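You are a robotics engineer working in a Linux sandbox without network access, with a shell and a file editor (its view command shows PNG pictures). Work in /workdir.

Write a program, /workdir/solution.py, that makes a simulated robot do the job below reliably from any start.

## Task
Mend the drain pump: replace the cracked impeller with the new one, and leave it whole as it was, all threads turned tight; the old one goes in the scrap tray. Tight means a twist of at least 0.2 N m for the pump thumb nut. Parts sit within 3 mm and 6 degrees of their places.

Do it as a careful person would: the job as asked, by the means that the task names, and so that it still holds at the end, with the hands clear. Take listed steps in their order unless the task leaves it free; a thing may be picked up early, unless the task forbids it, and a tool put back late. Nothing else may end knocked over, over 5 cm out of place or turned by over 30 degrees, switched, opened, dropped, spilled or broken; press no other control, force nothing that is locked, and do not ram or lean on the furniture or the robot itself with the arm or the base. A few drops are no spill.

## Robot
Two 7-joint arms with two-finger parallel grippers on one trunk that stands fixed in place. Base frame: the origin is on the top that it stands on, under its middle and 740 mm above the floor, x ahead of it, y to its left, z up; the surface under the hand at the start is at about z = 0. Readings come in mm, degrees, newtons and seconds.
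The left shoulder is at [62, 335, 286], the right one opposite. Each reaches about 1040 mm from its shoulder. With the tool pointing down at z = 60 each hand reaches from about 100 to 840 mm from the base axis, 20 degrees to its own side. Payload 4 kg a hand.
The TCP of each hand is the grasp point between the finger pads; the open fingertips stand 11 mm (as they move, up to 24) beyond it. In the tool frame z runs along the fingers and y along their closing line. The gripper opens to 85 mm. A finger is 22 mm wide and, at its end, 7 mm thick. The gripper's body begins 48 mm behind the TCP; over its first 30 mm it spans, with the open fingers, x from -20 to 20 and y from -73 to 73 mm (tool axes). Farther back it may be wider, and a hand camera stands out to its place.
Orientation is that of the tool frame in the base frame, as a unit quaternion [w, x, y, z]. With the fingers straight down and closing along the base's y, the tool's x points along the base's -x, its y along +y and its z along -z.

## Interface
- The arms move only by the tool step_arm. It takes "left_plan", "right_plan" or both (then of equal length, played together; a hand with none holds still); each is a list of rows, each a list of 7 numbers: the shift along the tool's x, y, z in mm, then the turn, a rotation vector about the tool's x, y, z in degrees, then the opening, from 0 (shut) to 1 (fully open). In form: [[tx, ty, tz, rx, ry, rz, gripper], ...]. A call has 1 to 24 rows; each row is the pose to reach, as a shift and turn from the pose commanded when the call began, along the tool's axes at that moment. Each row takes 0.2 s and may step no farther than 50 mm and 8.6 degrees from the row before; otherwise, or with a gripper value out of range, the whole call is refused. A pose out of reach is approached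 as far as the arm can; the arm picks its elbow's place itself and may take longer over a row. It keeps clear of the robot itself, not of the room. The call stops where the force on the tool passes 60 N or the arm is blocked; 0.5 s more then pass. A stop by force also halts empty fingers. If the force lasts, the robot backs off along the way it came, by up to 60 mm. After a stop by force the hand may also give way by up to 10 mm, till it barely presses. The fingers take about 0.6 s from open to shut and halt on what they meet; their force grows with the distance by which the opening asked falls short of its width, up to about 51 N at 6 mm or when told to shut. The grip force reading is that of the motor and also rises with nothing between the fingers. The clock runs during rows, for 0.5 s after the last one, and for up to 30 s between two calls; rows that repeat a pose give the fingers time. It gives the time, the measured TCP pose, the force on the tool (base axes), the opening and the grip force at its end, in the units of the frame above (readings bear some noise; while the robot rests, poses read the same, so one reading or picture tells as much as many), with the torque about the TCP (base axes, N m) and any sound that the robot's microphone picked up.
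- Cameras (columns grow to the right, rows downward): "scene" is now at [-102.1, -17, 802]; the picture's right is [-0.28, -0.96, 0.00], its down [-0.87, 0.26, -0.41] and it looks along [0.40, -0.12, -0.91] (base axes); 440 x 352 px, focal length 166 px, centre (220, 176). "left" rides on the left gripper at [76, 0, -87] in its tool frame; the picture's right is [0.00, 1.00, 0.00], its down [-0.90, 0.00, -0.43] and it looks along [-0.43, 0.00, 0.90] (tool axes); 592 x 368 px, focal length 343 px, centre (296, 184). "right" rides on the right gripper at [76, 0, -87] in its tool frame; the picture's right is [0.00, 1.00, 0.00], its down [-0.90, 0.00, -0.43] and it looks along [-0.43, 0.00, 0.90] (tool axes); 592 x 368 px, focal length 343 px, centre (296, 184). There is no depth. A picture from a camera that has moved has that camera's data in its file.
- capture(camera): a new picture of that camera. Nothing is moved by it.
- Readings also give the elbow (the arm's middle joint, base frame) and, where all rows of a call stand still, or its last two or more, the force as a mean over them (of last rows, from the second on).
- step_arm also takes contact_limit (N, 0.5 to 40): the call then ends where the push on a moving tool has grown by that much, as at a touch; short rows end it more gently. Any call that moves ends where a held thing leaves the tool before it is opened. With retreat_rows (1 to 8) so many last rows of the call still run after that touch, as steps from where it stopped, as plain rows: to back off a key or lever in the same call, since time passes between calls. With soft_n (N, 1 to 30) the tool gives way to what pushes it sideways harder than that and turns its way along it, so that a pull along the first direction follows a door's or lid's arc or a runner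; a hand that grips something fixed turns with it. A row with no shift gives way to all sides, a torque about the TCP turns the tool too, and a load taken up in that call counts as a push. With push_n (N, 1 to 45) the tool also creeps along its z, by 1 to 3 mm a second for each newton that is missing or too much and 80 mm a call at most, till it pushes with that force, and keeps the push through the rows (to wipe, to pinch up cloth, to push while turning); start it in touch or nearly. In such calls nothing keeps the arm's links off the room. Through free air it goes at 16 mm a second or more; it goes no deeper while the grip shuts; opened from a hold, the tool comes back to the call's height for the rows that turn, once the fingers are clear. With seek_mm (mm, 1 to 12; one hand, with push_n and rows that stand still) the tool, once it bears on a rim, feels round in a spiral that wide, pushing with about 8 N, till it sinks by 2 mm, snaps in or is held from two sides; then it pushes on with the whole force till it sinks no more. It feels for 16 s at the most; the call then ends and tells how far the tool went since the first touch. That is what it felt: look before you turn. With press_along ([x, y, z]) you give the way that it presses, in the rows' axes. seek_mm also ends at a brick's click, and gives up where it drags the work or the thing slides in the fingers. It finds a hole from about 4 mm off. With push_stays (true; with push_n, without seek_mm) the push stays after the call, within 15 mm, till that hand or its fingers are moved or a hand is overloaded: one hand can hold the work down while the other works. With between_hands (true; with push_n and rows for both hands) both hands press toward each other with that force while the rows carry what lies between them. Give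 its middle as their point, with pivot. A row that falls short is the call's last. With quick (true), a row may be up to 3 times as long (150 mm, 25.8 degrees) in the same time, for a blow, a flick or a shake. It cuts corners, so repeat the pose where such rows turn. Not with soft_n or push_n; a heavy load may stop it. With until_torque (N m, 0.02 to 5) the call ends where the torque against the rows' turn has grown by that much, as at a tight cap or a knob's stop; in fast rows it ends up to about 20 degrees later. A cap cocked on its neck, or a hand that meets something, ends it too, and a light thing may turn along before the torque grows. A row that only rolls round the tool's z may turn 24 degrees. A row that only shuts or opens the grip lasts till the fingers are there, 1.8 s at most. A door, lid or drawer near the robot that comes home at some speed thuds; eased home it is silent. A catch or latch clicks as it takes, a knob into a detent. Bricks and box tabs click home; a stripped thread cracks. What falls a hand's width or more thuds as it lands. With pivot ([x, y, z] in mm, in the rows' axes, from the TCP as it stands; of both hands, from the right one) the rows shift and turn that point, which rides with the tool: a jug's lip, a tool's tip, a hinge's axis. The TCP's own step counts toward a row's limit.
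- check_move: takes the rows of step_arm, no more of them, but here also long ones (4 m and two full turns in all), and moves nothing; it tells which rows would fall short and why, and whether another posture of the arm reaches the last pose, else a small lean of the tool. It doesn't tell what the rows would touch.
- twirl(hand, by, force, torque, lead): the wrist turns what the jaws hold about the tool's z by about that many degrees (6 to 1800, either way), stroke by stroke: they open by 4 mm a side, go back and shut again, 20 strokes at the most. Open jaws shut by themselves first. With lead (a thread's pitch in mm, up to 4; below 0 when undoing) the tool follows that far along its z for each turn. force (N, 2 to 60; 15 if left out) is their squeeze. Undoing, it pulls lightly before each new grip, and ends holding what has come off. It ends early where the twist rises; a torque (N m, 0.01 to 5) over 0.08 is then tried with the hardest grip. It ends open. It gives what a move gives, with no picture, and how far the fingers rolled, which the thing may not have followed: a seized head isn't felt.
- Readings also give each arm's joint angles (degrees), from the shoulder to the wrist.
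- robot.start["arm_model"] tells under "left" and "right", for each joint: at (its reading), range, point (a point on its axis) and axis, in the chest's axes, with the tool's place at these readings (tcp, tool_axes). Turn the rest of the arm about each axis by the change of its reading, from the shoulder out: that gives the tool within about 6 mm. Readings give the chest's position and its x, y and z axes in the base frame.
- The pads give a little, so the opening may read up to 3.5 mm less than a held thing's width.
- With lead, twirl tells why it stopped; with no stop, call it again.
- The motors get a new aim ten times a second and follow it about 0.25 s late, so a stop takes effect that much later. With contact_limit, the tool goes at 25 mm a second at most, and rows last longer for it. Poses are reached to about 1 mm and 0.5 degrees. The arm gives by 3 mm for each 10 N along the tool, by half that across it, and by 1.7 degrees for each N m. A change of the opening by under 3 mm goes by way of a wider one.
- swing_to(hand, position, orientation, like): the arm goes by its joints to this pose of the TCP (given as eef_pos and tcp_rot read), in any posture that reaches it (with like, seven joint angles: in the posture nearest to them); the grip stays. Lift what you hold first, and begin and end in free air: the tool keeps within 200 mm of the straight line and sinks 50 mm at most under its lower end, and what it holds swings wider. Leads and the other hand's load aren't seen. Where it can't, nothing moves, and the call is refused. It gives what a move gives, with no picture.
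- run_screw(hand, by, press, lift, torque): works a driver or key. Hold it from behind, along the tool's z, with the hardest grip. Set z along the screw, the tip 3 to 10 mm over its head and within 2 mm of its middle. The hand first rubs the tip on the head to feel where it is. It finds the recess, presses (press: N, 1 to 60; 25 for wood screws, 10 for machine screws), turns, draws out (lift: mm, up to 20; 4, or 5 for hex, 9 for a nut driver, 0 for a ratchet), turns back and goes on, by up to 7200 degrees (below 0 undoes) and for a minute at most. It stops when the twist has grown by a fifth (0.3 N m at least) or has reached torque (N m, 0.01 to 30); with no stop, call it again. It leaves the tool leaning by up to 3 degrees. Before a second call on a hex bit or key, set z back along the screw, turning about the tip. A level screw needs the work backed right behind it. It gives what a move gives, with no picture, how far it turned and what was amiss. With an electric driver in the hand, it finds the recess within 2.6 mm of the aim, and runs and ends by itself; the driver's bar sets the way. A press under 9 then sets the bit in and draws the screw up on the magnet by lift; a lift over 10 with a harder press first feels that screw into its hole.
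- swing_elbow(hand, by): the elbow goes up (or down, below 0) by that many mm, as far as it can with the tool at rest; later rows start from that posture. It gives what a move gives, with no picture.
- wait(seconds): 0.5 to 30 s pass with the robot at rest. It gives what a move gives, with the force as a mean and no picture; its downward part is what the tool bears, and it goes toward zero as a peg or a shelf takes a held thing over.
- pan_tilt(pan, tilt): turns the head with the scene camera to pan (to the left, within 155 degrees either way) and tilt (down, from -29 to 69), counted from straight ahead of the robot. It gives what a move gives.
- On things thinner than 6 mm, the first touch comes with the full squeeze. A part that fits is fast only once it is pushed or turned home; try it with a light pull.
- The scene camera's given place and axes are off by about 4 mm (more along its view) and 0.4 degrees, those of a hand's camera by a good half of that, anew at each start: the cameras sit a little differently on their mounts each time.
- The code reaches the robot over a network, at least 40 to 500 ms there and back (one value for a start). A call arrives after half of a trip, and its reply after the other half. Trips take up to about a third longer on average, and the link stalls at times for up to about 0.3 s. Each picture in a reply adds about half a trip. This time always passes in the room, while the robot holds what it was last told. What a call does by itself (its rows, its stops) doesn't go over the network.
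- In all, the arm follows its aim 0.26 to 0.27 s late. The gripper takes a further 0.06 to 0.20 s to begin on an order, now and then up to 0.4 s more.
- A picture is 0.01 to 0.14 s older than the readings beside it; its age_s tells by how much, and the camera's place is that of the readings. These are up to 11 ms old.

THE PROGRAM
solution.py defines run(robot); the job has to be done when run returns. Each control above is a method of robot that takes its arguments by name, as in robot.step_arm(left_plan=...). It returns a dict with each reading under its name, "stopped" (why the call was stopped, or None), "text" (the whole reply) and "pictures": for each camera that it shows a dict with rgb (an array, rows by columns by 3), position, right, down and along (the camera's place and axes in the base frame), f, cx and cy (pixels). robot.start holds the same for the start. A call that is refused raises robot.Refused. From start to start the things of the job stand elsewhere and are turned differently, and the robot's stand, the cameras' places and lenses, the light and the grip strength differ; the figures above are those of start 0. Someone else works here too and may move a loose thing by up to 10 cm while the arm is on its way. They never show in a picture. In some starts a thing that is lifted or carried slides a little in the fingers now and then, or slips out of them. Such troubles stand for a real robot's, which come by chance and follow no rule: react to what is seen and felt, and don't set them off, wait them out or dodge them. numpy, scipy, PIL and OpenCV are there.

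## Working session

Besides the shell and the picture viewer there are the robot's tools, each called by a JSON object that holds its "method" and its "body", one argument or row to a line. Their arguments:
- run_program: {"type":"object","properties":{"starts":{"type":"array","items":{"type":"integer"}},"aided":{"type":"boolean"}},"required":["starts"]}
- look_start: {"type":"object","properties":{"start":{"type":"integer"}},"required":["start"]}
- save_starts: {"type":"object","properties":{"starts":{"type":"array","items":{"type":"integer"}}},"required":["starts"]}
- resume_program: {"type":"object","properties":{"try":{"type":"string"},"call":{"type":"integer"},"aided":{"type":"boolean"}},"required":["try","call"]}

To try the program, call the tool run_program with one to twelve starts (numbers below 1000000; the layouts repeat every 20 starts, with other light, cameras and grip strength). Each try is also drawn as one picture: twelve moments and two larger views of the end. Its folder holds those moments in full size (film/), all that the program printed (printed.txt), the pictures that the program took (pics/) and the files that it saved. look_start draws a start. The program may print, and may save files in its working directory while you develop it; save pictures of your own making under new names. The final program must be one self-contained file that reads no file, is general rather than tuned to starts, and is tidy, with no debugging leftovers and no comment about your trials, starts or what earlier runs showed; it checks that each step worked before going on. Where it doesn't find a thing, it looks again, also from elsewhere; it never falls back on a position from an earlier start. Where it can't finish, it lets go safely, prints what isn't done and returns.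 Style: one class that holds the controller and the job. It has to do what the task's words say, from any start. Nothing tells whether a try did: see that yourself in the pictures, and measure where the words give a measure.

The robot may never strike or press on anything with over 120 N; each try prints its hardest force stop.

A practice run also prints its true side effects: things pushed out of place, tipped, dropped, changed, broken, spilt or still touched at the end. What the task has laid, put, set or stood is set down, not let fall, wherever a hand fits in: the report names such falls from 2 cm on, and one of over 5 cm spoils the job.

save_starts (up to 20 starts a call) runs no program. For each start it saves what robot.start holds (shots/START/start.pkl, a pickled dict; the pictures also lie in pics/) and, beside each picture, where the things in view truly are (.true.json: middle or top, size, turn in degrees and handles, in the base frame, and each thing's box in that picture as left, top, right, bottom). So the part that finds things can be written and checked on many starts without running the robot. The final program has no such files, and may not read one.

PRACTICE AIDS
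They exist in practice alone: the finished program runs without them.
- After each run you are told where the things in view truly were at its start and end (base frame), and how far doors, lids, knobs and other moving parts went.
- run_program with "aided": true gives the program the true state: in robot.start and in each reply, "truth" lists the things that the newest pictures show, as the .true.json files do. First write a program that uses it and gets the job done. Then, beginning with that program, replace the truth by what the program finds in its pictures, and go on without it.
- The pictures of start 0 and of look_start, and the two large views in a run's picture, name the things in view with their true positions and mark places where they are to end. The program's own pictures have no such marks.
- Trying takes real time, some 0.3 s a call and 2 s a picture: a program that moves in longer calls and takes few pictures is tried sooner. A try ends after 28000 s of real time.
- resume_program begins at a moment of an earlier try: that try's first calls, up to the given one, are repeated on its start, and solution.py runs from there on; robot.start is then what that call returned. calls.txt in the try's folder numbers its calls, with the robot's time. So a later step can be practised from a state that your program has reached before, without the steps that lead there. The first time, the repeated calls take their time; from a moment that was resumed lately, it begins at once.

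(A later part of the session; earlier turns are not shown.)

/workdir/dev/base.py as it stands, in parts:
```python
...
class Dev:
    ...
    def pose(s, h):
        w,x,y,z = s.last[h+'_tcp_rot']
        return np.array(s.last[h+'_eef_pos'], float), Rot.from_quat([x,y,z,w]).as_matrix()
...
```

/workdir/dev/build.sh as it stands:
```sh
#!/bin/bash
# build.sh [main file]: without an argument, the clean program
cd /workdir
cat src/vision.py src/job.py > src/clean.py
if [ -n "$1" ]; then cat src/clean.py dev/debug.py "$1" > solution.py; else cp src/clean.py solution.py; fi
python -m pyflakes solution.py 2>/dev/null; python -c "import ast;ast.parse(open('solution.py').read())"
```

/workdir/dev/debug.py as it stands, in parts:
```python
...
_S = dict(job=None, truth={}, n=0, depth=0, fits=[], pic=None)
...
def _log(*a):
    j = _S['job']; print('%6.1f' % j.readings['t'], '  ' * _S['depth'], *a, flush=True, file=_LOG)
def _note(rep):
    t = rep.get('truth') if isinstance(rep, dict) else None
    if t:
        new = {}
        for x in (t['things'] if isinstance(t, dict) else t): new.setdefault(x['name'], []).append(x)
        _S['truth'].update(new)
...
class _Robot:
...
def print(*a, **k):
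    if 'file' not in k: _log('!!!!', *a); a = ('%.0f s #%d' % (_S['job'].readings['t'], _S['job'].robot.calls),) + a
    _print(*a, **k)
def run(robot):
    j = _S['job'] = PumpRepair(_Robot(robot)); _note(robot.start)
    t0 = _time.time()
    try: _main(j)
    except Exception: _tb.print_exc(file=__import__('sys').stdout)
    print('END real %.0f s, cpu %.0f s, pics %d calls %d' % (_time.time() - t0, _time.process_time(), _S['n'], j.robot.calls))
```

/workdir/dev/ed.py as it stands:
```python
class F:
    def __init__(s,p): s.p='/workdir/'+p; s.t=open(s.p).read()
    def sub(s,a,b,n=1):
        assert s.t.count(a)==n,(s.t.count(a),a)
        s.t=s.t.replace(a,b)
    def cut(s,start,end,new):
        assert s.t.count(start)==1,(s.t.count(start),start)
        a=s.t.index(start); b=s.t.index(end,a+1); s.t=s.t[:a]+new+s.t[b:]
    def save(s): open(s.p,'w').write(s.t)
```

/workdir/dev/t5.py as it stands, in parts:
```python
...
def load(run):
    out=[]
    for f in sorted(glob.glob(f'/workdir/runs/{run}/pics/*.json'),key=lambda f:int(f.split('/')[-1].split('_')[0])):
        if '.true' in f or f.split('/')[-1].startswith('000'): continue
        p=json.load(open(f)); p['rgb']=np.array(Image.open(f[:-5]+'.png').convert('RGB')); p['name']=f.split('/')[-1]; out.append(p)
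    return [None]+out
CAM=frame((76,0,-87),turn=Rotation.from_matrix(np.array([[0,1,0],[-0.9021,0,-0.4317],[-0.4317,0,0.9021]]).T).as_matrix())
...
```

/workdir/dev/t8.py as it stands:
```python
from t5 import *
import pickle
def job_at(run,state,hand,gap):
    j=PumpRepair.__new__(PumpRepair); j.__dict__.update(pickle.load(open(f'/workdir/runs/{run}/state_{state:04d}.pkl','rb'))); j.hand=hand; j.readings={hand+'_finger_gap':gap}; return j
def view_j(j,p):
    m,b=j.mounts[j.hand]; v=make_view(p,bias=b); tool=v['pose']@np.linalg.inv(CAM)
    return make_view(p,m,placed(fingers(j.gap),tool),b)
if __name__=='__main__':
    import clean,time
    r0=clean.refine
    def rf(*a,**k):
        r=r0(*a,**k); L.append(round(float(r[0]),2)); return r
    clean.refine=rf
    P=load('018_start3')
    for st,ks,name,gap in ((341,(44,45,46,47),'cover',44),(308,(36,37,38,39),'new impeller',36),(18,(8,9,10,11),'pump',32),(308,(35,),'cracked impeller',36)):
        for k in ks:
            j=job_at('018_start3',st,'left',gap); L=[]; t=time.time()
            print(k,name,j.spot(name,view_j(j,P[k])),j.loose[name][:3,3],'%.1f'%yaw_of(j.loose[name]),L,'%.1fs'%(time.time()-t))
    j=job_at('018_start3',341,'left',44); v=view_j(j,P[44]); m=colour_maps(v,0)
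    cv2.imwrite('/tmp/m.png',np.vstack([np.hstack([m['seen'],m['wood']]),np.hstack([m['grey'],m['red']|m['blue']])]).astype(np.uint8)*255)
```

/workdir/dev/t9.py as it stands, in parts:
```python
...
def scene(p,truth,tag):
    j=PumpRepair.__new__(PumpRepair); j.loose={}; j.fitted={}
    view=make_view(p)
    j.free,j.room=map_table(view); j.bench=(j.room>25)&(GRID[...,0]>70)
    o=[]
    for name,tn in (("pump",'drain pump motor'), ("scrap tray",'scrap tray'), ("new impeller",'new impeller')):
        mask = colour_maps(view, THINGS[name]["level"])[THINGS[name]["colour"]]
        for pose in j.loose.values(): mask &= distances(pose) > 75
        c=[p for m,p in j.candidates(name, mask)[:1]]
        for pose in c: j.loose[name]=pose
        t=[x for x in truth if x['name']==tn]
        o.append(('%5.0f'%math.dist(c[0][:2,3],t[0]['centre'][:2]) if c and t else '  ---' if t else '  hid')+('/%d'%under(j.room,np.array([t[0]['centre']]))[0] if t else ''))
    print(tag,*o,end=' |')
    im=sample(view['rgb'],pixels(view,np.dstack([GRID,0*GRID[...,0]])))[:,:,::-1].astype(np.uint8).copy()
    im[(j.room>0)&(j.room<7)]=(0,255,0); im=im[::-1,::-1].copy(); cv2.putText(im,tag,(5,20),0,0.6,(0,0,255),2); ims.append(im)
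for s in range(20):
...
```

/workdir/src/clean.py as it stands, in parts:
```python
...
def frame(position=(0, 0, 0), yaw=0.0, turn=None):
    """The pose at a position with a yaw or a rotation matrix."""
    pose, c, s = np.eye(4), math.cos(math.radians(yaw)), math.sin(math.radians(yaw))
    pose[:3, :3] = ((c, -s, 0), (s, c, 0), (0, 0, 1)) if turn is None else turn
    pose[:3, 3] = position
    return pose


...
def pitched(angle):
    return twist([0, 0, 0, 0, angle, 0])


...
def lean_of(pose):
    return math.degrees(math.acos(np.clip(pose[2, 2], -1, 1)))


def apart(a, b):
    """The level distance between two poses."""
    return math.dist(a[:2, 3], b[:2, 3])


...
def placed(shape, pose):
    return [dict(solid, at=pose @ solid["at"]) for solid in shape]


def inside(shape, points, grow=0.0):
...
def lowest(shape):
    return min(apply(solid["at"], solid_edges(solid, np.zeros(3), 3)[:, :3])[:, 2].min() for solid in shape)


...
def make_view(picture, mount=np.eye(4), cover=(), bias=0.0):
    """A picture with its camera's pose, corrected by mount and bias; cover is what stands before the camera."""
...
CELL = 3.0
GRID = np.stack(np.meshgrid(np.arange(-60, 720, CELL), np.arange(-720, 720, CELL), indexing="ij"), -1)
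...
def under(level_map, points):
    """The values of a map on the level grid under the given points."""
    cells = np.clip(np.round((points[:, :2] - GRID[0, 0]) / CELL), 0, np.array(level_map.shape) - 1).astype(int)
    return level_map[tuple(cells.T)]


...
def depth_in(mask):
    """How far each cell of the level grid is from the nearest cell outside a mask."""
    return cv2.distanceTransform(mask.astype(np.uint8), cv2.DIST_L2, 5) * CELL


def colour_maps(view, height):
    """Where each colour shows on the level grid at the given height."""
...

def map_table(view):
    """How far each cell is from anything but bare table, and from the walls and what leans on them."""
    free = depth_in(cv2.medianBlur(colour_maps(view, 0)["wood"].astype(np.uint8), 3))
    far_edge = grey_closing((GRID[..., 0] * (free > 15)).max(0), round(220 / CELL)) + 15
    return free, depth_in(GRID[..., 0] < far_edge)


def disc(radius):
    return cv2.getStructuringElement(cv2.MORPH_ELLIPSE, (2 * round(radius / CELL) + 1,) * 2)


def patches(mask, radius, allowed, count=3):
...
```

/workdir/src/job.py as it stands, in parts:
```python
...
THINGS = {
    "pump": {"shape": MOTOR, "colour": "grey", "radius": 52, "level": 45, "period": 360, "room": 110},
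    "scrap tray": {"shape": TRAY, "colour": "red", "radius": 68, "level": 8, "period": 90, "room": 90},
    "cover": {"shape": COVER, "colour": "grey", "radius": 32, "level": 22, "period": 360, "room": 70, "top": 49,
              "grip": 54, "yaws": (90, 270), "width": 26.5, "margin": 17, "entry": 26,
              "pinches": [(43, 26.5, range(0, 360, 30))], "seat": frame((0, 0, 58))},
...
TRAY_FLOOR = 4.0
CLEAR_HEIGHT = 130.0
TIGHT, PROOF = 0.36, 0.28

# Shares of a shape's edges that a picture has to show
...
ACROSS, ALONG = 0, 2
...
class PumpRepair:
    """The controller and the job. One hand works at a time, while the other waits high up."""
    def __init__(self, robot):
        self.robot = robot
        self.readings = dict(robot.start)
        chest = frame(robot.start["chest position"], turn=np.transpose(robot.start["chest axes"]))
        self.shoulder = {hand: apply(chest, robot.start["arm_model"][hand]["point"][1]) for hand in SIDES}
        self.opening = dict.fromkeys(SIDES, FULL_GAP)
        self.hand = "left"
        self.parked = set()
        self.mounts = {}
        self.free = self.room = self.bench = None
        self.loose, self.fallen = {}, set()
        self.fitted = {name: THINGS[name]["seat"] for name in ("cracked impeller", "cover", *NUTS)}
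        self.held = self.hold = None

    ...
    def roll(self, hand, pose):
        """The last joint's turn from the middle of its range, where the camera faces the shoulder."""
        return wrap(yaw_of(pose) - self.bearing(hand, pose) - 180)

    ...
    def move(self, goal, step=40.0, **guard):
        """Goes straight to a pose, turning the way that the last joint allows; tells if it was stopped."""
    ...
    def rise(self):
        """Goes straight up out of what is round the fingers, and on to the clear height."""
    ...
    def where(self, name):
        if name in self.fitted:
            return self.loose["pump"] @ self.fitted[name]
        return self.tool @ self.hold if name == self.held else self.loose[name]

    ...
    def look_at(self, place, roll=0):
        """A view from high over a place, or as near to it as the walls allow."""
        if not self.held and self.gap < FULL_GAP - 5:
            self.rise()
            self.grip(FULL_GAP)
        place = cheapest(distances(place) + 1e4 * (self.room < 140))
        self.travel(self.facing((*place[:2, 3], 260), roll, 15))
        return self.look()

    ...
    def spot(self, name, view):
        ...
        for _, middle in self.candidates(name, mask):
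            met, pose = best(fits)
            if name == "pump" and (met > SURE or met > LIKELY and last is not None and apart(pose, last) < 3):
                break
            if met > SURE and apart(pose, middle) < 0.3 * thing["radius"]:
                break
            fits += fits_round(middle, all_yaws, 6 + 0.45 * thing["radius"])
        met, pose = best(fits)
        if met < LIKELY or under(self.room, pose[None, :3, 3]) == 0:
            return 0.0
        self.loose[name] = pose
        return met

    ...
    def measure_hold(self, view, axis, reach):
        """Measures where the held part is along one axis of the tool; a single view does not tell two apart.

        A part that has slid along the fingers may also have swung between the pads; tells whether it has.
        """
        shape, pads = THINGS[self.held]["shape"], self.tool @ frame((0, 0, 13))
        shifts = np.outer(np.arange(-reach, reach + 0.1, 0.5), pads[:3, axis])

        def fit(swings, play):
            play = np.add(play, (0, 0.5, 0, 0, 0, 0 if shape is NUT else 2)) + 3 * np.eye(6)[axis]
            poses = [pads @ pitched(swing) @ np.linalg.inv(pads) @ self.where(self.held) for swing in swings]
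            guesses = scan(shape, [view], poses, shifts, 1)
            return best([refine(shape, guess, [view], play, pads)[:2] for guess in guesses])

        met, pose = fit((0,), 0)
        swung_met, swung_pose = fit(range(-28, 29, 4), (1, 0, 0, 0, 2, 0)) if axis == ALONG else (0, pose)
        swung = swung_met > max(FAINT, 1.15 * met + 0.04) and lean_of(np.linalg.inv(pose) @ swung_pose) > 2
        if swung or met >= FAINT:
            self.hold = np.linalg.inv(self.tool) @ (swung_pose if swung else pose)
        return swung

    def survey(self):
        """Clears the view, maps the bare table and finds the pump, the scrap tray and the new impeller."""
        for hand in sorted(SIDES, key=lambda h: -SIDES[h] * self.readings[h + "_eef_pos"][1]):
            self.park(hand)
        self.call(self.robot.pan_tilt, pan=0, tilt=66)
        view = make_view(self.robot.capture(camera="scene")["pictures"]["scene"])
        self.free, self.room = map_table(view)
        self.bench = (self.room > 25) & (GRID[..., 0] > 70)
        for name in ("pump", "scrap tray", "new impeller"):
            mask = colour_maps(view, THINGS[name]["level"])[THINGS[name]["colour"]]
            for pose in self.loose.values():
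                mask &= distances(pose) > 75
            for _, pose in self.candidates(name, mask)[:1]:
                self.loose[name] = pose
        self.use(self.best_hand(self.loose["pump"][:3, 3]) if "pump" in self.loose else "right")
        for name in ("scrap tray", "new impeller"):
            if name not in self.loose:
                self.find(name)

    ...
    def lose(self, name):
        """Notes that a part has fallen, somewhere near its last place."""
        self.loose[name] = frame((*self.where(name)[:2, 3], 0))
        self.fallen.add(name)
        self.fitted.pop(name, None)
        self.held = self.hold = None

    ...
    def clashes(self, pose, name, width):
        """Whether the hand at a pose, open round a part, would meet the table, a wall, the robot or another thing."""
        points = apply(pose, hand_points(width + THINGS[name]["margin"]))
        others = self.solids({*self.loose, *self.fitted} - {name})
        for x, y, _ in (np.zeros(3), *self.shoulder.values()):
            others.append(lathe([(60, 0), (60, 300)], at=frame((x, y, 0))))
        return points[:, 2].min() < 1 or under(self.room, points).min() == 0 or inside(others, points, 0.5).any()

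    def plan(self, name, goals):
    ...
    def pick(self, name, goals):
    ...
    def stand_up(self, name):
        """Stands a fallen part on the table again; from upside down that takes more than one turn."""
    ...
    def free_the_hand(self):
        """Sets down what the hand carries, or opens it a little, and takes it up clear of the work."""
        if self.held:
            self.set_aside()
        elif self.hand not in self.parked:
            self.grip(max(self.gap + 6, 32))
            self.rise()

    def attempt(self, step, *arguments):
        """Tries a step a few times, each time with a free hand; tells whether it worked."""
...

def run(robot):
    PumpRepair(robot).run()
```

View /tmp/a.png

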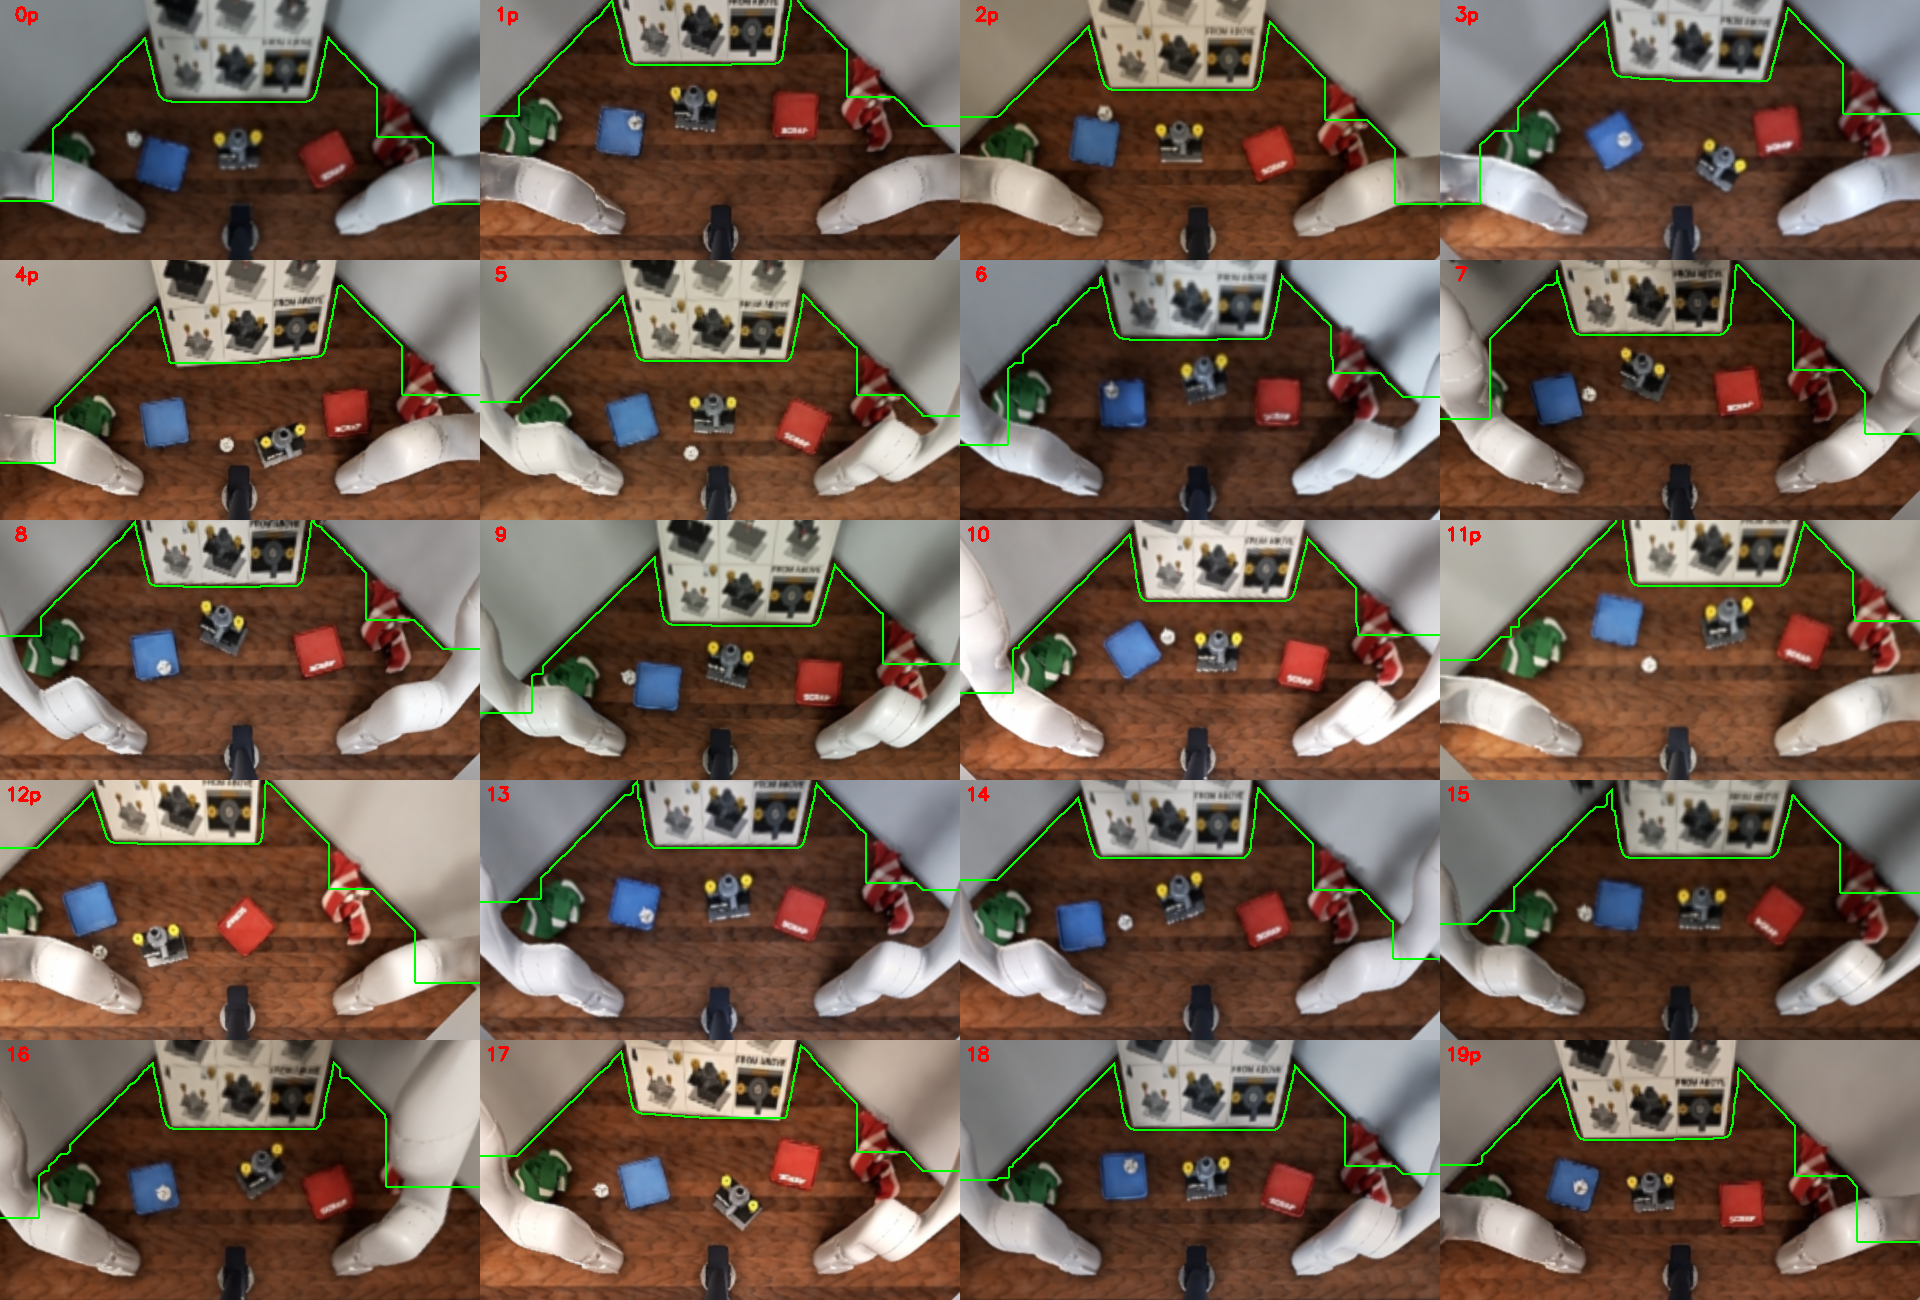

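```bash
cd /workdir/dev; python - <<'E'
from ed import F
v=F('src/vision.py')
v.cut('def map_table(','def disc(','''def map_table(view):
    """How far each cell is from anything but bare table, from the table's far edge, and from the walls alone.

    Things on the table cut narrow notches into the far edge of the bare wood, the leaflet a wide one.
    """
    free = depth_in(cv2.medianBlur(colour_maps(view, 0)["wood"].astype(np.uint8), 3))
    edge = np.pad((GRID[..., 0] * (free > 15)).max(0) + 15, 200)
    return free, *(depth_in(GRID[..., 0] < grey_closing(edge, round(notch / CELL))[200:-200]) for notch in (220, 520))


''')
v.save()
j=F('src/job.py')
j.sub("self.free = self.room = self.bench = None","self.free = self.to_edge = self.to_wall = self.bench = None")
j.sub("1e4 * (self.room < 140)","1e4 * ((self.to_wall < 140) | ~self.bench)")
j.sub("under(self.room, pose[None, :3, 3]) == 0","not under(self.to_edge, pose[None, :3, 3]).all()")
j.sub("self.free, self.room = map_table(view)","self.free, self.to_edge, self.to_wall = map_table(view)")
j.sub("(self.room > 25)","(self.to_edge > 25)")
j.sub('''        return points[:, 2].min() < 1 or under(self.room, points).min() == 0 or inside(others, points, 0.5).any()
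''','''        in_the_room = under(self.to_wall, points) * under(self.to_edge, points - LEAFLET_LEAN * points[:, [2]]) > 0
        return points[:, 2].min() < 1 or not in_the_room.all() or inside(others, points, 0.5).any()
''')
j.sub('''CLEAR_HEIGHT = 130.0
''','''CLEAR_HEIGHT = 130.0
LEAFLET_LEAN = np.array([0.4, 0, 0])
''')
j.save()
t=F('dev/t9.py'); t.sub("j.free,j.room=map_table(view)","j.free,j.room,j.wall=map_table(view)"); t.sub("im[(j.room>0)","im[(j.wall>0)&(j.wall<7)]=(0,0,255); im[(j.room>0)"); t.save()
E
./build.sh; python t9.py | awk '{printf "%s", $0; if (NR%3==0) print ""}'; echo
cat > t10.py <<'E'
from t8 import *
import clean,time
r0=clean.best
def bb(f):
    r=r0(f); L.append(round(float(r[0]),2)); return r
clean.best=bb
for run in ('019_start11','019_start3','019_start4','019_start12','018_start2'):
    P=load(run); log=open(f'/workdir/runs/{run}/log.txt').read().split('\n')
    st=sorted(int(f[-8:-4]) for f in glob.glob(f'/workdir/runs/{run}/state_*.pkl'))
    if not st: continue
    hold=None
    for l in log:
        m=re.search(r'pic (\d+) hold (\d) (.*) met ([\d.]+) of.*\] \[(.*)\] \(.* y([-\d.]+) l.*TRUE.* z([-\d.]+) yaw.*tilt (\d+)',l)
        if not m: continue
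        k=int(m[1]); name=m[3]; p=P[k]; hand='left' if 'left' in p['name'] else 'right'
        j=job_at(run,st[-1],hand,THINGS[name]['width']); mount,b=j.mounts[hand]
        tool=make_view(p,bias=b)['pose']@np.linalg.inv(CAM)
        q=Rotation.from_matrix(tool[:3,:3]).as_quat()
        j.readings.update({hand+'_eef_pos':tool[:3,3],hand+'_tcp_rot':np.roll(q,1)})
        rec=np.array([float(x) for x in m[5].split()])
        now=frame(rec,turn=(np.linalg.inv(tool)@frame(yaw=float(m[6])))[:3,:3])
        if m[2]=='0' or hold is None or hold[0]!=name: hold=(name,now); continue
        j.held,j.hold=name,hold[1]; j.fitted={}; L=[]; t=time.time()
        s=j.measure_hold(view_j(j,p),ALONG,14)
        w=j.where(name)
        print(run[4:],k,name,'SWUNG' if s else '',L,j.hold[:3,3],'lean %.1f'%lean_of(w),'low %.1f'%lowest(placed(THINGS[name]['shape'],w)),'true z',m[7],'tilt',m[8],'%.1fs'%(time.time()-t))
E
python t10.py
```

```text
 0p    14/165     8/177     8/161 | 1p    17/156     7/181     5/183 | 2p    20/174     1/201     4/80 |
 3p    11/270    16/168    10/198 | 4p    12/267     7/187     2/252 | 5     17/174     1/195     3/282 |
 6     17/138    12/193     6/170 | 7     14/150    10/186     3/192 | 8     14/150     7/185    10/252 |
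 9     23/123    13/170    11/201 |10     24/165     6/191    10/108 |11p    17/138    20/176     6/243 |
12p    17/321     5/258     4/346 |13     22/168     6/205     4/214 |14     22/144     9/185     8/201 |
15     18/174     8/188     4/210 |16     11/147    10/173     9/203 |17     13/273     1/156     3/260 |
18     16/165     9/190     9/117 |19p    10/177     7/194     5/158 |
start11 16 first nut  [0.74, 0.78] [-0.27 -0.44 34.19] lean 0.3 low 9.0 true z 9.0 tilt 1 0.1s
start11 25 second nut  [0.67, 0.69] [-2.34 -0.36 33.66] lean 0.2 low 8.5 true z 9.0 tilt 0 0.1s
start11 29 cover  [0.65, 0.67] [-0.61 -0.2  54.46] lean 0.1 low 7.9 true z 8.0 tilt 0 0.3s
start11 39 cracked impeller  [0.34, 0.59] [ 0.   -0.07 28.02] lean 0.4 low 129.9 true z 129.0 tilt 0 0.2s
start11 40 cracked impeller  [0.36, 0.59] [-0.    0.03 27.72] lean 0.3 low 130.0 true z 129.0 tilt 0 0.2s
start11 41 cracked impeller  [0.39, 0.55] [ 0.   -0.08 28.13] lean 0.4 low 23.4 true z 23.0 tilt 0 0.2s
start11 46 new impeller  [0.55, 0.77] [ 0.   -0.11 29.08] lean 0.6 low 131.2 true z 130.0 tilt 1 0.2s
start11 47 new impeller  [0.58, 0.75] [ 0.   -0.1  29.18] lean 0.2 low 81.4 true z 81.0 tilt 0 0.2s
start11 52 cover SWUNG [0.25, 0.66] [ 5.52 -0.14 61.81] lean 10.9 low 114.7 true z 112.0 tilt 11 0.3s
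start11 53 cover SWUNG [0.25, 0.67] [ 5.55 -0.13 61.71] lean 10.9 low 83.7 true z 80.0 tilt 11 0.3s
start11 54 cover SWUNG [0.26, 0.69] [ 5.18 -0.18 61.66] lean 10.3 low 84.6 true z 82.0 tilt 10 0.3s
start11 55 cover SWUNG [0.27, 0.69] [ 5.09 -0.19 61.7 ] lean 10.2 low 86.3 true z 83.0 tilt 10 0.3s
start11 56 cover SWUNG [0.27, 0.67] [ 4.87 -0.27 61.71] lean 9.8 low 85.7 true z 82.0 tilt 10 0.3s
start11 57 cover SWUNG [0.27, 0.68] [ 4.83 -0.26 61.72] lean 10.1 low 84.5 true z 82.0 tilt 10 0.3s
start11 58 cover SWUNG [0.28, 0.68] [ 4.8  -0.27 61.71] lean 9.4 low 85.2 true z 82.0 tilt 9 0.3s
start11 63 cover  [0.58, 0.65] [ 0.01 -0.05 53.1 ] lean 0.3 low 129.3 true z 129.0 tilt 0 0.3s
start11 64 cover  [0.61, 0.68] [ 0.01 -0.08 53.04] lean 0.3 low 92.9 true z 93.0 tilt 0 0.3s
start11 69 first nut  [0.6, 0.72] [-1.27 -0.27 33.13] lean 0.3 low 131.3 true z 132.0 tilt 0 0.1s
start11 70 first nut  [0.6, 0.73] [-1.27 -0.18 33.12] lean 0.1 low 91.6 true z 92.0 tilt 0 0.1s
start11 84 second nut  [0.63, 0.69] [-0.46 -0.48 33.48] lean 0.4 low 130.1 true z 130.0 tilt 0 0.1s
start11 85 second nut  [0.64, 0.72] [-0.46 -0.51 33.5 ] lean 0.1 low 90.4 true z 91.0 tilt 0 0.1s
start3 16 first nut  [0.49, 0.65] [ 0.24  0.15 32.96] lean 0.3 low 9.4 true z 9.0 tilt 0 0.1s
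start3 25 second nut  [0.6, 0.61] [-0.33 -0.2  34.78] lean 0.3 low 7.7 true z 9.0 tilt 1 0.1s
start3 29 cover  [0.3, 0.34] [ 0.01 -0.12 54.37] lean 0.3 low 7.9 true z 6.0 tilt 2 0.3s
start3 33 cracked impeller SWUNG [0.28, 0.42] [-1.65 -0.   32.15] lean 2.4 low 127.8 true z 130.0 tilt 1 0.2s
start3 34 cracked impeller  [0.31, 0.44] [-0.   -0.01 30.74] lean 0.2 low 22.4 true z 23.0 tilt 1 0.2s
start3 39 new impeller  [0.6, 0.65] [-0.   -0.05 30.02] lean 0.3 low 130.7 true z 131.0 tilt 0 0.2s
start3 40 new impeller  [0.56, 0.58] [-0.   -0.06 30.06] lean 0.3 low 81.9 true z 82.0 tilt 0 0.2s
start3 45 cover SWUNG [0.19, 0.49] [ 4.67 -0.36 63.06] lean 9.8 low 116.4 true z 112.0 tilt 11 0.3s
start3 46 cover SWUNG [0.19, 0.52] [ 5.28 -0.36 63.01] lean 10.6 low 78.4 true z 75.0 tilt 11 0.3s
start3 47 cover  [0.44, 0.5] [-0.93 -0.18 51.45] lean 0.3 low 95.8 true z 96.0 tilt 0 0.3s
start3 52 first nut  [0.46, 0.56] [ 0.7  -0.18 33.43] lean 0.4 low 130.0 true z 130.0 tilt 1 0.1s
start3 53 first nut  [0.46, 0.54] [ 0.7  -0.15 33.36] lean 0.2 low 92.7 true z 93.0 tilt 0 0.1s
start3 66 second nut  [0.54, 0.57] [ 0.57  0.39 34.02] lean 0.3 low 132.7 true z 132.0 tilt 0 0.1s
start3 67 second nut  [0.41, 0.5] [ 0.57  0.56 34.32] lean 0.3 low 90.2 true z 91.0 tilt 0 0.1s
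start3 68 second nut  [0.39, 0.5] [ 0.57  0.44 34.27] lean 0.3 low 91.2 true z 91.0 tilt 1 0.1s
start4 16 first nut  [0.66, 0.66] [-1.11  0.33 32.88] lean 0.1 low 8.3 true z 9.0 tilt 1 0.1s
start4 25 second nut  [0.68, 0.74] [ 0.43 -0.05 33.9 ] lean 0.1 low 8.1 true z 8.0 tilt 1 0.1s
start4 29 cover  [0.53, 0.65] [-0.63  0.07 56.6 ] lean 0.3 low 7.2 true z 8.0 tilt 0 0.3s
start4 33 cracked impeller  [0.41, 0.58] [-0.    0.25 30.47] lean 0.4 low 129.7 true z 129.0 tilt 0 0.2s
start4 34 cracked impeller  [0.43, 0.56] [-0.    0.12 35.36] lean 0.4 low 20.6 true z 20.0 tilt 0 0.2s
start4 40 new impeller  [0.6, 0.7] [ 2.15  0.08 30.69] lean 0.3 low 128.4 true z 128.0 tilt 1 0.2s
start4 41 new impeller  [0.62, 0.65] [ 2.15  0.02 30.76] lean 0.3 low 79.7 true z 79.0 tilt 1 0.2s
start4 46 cover  [0.62, 0.71] [ 0.19  0.07 54.94] lean 0.1 low 128.9 true z 129.0 tilt 0 0.3s
start4 47 cover  [0.61, 0.7] [ 0.19  0.09 54.96] lean 0.2 low 90.6 true z 91.0 tilt 0 0.3s
start4 48 cover  [0.62, 0.7] [ 0.19  0.07 54.96] lean 0.4 low 90.5 true z 91.0 tilt 0 0.3s
start4 53 first nut  [0.6, 0.62] [-1.16  0.36 32.88] lean 0.3 low 132.1 true z 132.0 tilt 0 0.1s
start4 54 first nut  [0.57, 0.63] [-1.16  0.43 32.9 ] lean 0.2 low 89.6 true z 90.0 tilt 0 0.1s
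start4 67 second nut  [0.6, 0.63] [-0.97  0.03 34.37] lean 0.5 low 130.4 true z 131.0 tilt 0 0.1s
start4 68 second nut  [0.65, 0.65] [-0.97  0.04 34.35] lean 0.4 low 90.1 true z 90.0 tilt 0 0.1s
start12 16 first nut  [0.66, 0.74] [ 1.16 -0.19 32.53] lean 0.1 low 7.1 true z 7.0 tilt 1 0.1s
start12 28 second nut  [0.71, 0.82] [ 0.82 -0.31 32.82] lean 0.3 low 8.9 true z 9.0 tilt 1 0.1s
start12 32 cover  [0.66, 0.67] [-0.8  -0.13 53.65] lean 0.2 low 9.6 true z 10.0 tilt 0 0.3s
start12 36 cracked impeller  [0.45, 0.63] [-0.   -0.24 29.19] lean 0.2 low 129.8 true z 129.0 tilt 1 0.2s
start12 37 cracked impeller  [0.45, 0.56] [-0.   -0.27 29.22] lean 0.2 low 24.1 true z 23.0 tilt 1 0.2s
start2 16 first nut  [0.72, 0.77] [-1.34  0.15 33.4 ] lean 0.2 low 8.6 true z 10.0 tilt 0 0.1s
start2 25 second nut  [0.71, 0.72] [-1.36  0.2  30.97] lean 0.4 low 11.7 true z 12.0 tilt 0 0.1s
start2 29 cover  [0.67, 0.69] [-0.13  0.33 54.46] lean 0.3 low 8.2 true z 9.0 tilt 0 0.3s
start2 39 cracked impeller  [0.49, 0.59] [-0.5   0.47 31.8 ] lean 0.1 low 131.0 true z 131.0 tilt 1 0.2s
start2 40 cracked impeller  [0.44, 0.54] [-0.5   0.47 31.9 ] lean 0.1 low 23.9 true z 24.0 tilt 1 0.2s
start2 45 new impeller  [0.76, 0.77] [-1.35  0.44 30.48] lean 0.1 low 128.8 true z 130.0 tilt 0 0.2s
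start2 46 new impeller  [0.72, 0.74] [-1.35  0.43 30.48] lean 0.1 low 82.3 true z 84.0 tilt 0 0.2s
start2 51 cover  [0.66, 0.69] [ 0.51  0.31 53.89] lean 0.0 low 131.3 true z 131.0 tilt 0 0.3s
start2 52 cover  [0.68, 0.7] [ 0.51  0.31 53.9 ] lean 0.0 low 91.4 true z 91.0 tilt 0 0.3s
start2 57 first nut  [0.55, 0.68] [ 0.55  0.06 32.13] lean 0.4 low 129.0 true z 129.0 tilt 0 0.1s
start2 58 first nut  [0.52, 0.63] [ 0.55  0.13 32.17] lean 0.1 low 91.7 true z 92.0 tilt 0 0.1s
start2 72 second nut  [0.6, 0.62] [-0.86  0.07 33.51] lean 0.2 low 129.3 true z 130.0 tilt 0 0.1s
start2 73 second nut  [0.67, 0.71] [-0.86  0.04 33.49] lean 0.3 low 90.8 true z 91.0 tilt 0 0.1s
start2 74 second nut  [0.67, 0.7] [-0.86  0.05 33.5 ] lean 0.6 low 92.4 true z 93.0 tilt 1 0.1s
```

```bash
cd /workdir/dev; python - <<'E'
from ed import F
j=F('src/job.py'); j.sub("swung_pose) > 2","swung_pose) > 3"); j.save()
d=F('dev/debug.py')
d.cut("def run(robot):","    t0 = _time.time()\n    try: _main",'''def _restore(robot, run, call):
    import json, glob
    from PIL import Image
    j = PumpRepair.__new__(PumpRepair); j.robot = _Robot(robot); j.readings = dict(robot.start); j.robot.calls = call
    j.fallen = set()
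    j.__dict__.update(_pk.load(open('/workdir/runs/%s/state_%04d.pkl' % (run, call), 'rb')))
    f = sorted(glob.glob('/workdir/runs/%s/pics/0*_scene.json' % run))[1]
    p = json.load(open(f)); p['rgb'] = np.array(Image.open(f[:-5] + '.png').convert('RGB'))
    j.free, j.to_edge, j.to_wall = map_table(make_view(p)); j.bench = (j.to_edge > 25) & (GRID[..., 0] > 70)
    return j
_examine = PumpRepair.examine
def _ex(self, name, views, place):
    _pk.dump((name, [{k: (v.astype(np.float16) if k == 'rgb' else v) for k, v in w.items() if k != 'tone'} for w in views], place, {k: v for k, v in self.__dict__.items() if k not in ('robot', 'readings', 'free')}, _S['truth']), open('examine_%03d.pkl' % _S['n'], 'wb'))
    return _examine(self, name, views, place)
PumpRepair.examine = _ex
_FROM = None
def run(robot):
    j = _S['job'] = _restore(robot, *_FROM) if _FROM else PumpRepair(_Robot(robot)); _note(robot.start)
''')
d.save()
E
cd ..; grep STEP runs/019_start4/log.txt runs/019_start11/log.txt runs/019_start3/log.txt | cut -c1-90
cat > dev/m_drop.py <<'E'
_VERBOSE = False
_FROM = ('019_start4', 281)
def _drop(j, name, to, tilt=0):
    def go():
        j.pick(name, [])
        j.rise()
        here = j.tool
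        goal = frame(np.subtract((*to, 0), (*here[:2, 3], 0))) @ here
        if tilt: j.move(here @ pitched(tilt)); goal = goal @ pitched(tilt)
        half = frame((j.tool[:3, 3] - goal[:3, 3]) * min(1, 70 / apart(j.tool, goal))) @ goal
        j.move(half); j.lose(name); j.opening[j.hand] = 50; j.move(goal)
        j.loose[name] = frame((*j.tool[:2, 3], 0))
    _log('DROP', name, to, tilt)
    if not j.attempt(go): return False
    j.free_the_hand()
    ok = j.attempt(lambda: name in j.fallen and j.stand_up(name))
    print(name, ok)
    return ok
def _main(j):
    for name, to, tilt in _DROPS:
        if not _drop(j, name, to, tilt): j.fallen.discard(name); j.attempt(j.free_the_hand)
    j.attempt(j.park, j.hand)
_DROPS = [('first nut', (330, 60), 0), ('new impeller', (300, 120), 0), ('second nut', (300, 0), 0), ('cracked impeller', (330, -60), 0), ('cover', (330, 100), 0)]
E
```

```text
runs/019_start4/log.txt:   0.0  STEP () #0
runs/019_start4/log.txt:  40.7  STEP ('first nut',) #20
runs/019_start4/log.txt: 224.5  STEP ('second nut',) #142
runs/019_start4/log.txt: 409.8  STEP ('cover',) #260
runs/019_start4/log.txt: 445.3  STEP ('cracked impeller',) #284
runs/019_start4/log.txt: 482.8  STEP ('new impeller',) #310
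runs/019_start4/log.txt: 529.5  STEP ('cover',) #341
runs/019_start4/log.txt: 573.6  STEP ('first nut',) #372
runs/019_start4/log.txt: 773.2  STEP ('second nut',) #512
runs/019_start4/log.txt: 973.5  STEP ('left',) #650
runs/019_start11/log.txt:   0.0  STEP () #0
runs/019_start11/log.txt:  40.5  STEP ('first nut',) #19
runs/019_start11/log.txt: 228.3  STEP ('second nut',) #144
runs/019_start11/log.txt: 405.4  STEP ('cover',) #263
runs/019_start11/log.txt: 441.7  STEP ('cracked impeller',) #288
runs/019_start11/log.txt: 501.0  STEP ('new impeller',) #328
runs/019_start11/log.txt: 535.2  STEP ('cover',) #353
runs/019_start11/log.txt: 629.8  STEP ('first nut',) #429
runs/019_start11/log.txt: 838.0  STEP ('second nut',) #576
runs/019_start11/log.txt:1036.3  STEP ('left',) #713
runs/019_start3/log.txt:   0.0  STEP () #0
runs/019_start3/log.txt:  42.3  STEP ('first nut',) #18
runs/019_start3/log.txt: 238.1  STEP ('second nut',) #136
runs/019_start3/log.txt: 435.6  STEP ('cover',) #261
runs/019_start3/log.txt: 468.6  STEP ('cracked impeller',) #283
runs/019_start3/log.txt: 504.2  STEP ('new impeller',) #307
runs/019_start3/log.txt: 540.6  STEP ('cover',) #330
runs/019_start3/log.txt: 592.0  STEP ('first nut',) #364
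runs/019_start3/log.txt: 791.4  STEP ('second nut',) #490
runs/019_start3/log.txt:1007.9  STEP ('left',) #630
```

```bash
cd /workdir; sed -i "s/'019_start4', 281/'019_start4', 284/" dev/m_drop.py; dev/build.sh dev/m_drop.py
```

```text
(no output)
```

{"method": "resume_program", "body": {
  "try": "019_start4",
  "call": 284,
  "aided": true
}}

```text
start 4: the program ran to its end; ended at 1183 s after 337 calls; force stops 0; side effects: none; picture: runs/021_start4/film.png
truly, at the start (base frame, mm): drain pump motor middle [154.0, -116.0, 42.0], turned -70.0 degrees; new impeller middle [161.0, 37.0, 9.0], turned 153.0 degrees; pump cover middle [139.0, -121.0, 82.0], turned -70.0 degrees; pump thumb nut middle [137.0, -71.0, 84.0], turned -70.0 degrees; pump thumb nut middle [170.0, -161.0, 84.0], turned -70.0 degrees; pmp scrap top [249.0, -317.0, 4.0], turned -83.0 degrees; drain pump leaflet middle [504.0, -18.0, 133.0], turned -85.0 degrees; red tea towel middle [280.0, -535.0, 21.0], its own corners [[154.0, -539.0, 1.0], [245.0, -585.0, 1.0], [419.0, -485.0, 1.0], [310.0, -582.0, 23.0]], 19% lying open; scrap tray middle [249.0, -317.0, 7.0], turned -83.0 degrees
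truly, at the end (base frame, mm): drain pump motor middle [150.0, -120.0, 42.0], turned -60.0 degrees; new impeller middle [266.0, 100.0, 9.0], turned 154.0 degrees; pump cover middle [337.0, 78.0, 24.0], turned 76.0 degrees; pump thumb nut middle [321.0, -36.0, 13.0], turned -21.0 degrees; pump thumb nut middle [293.0, -18.0, 12.0], turned -23.0 degrees; cracked impeller middle [397.0, -41.0, 14.0], turned 17.0 degrees; pmp scrap top [249.0, -317.0, 4.0], turned -83.0 degrees
491 s #319 first nut True
559 s #360 new impeller True
609 s #392 Trouble: the fingers met something on their way down round the second nut
623 s #403 Trouble: the fingers met something on their way down round the second nut
636 s #413 Trouble: the fingers met something on their way down round the second nut
662 s #434 Trouble: the fingers met something on their way down round the second nut
689 s #456 Trouble: the fingers met something on their way down round the second nut
712 s #471 Trouble: the fingers closed to 29.5 mm instead of holding the cracked impeller
743 s #496 Trouble: no hand can take the cracked impeller as it lies
785 s #503 Trouble: no hand can take the cracked impeller as it lies
827 s #510 Trouble: no hand can take the cracked impeller as it lies
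868 s #517 Trouble: no hand can take the cracked impeller as it lies
1072 s #591 Trouble: no hand can take the cracked impeller as it lies
1072 s #591 cracked impeller False
1140 s #619 cover True
1183 s #621 END real 796 s, cpu 275 s, pics 80 calls 621
```

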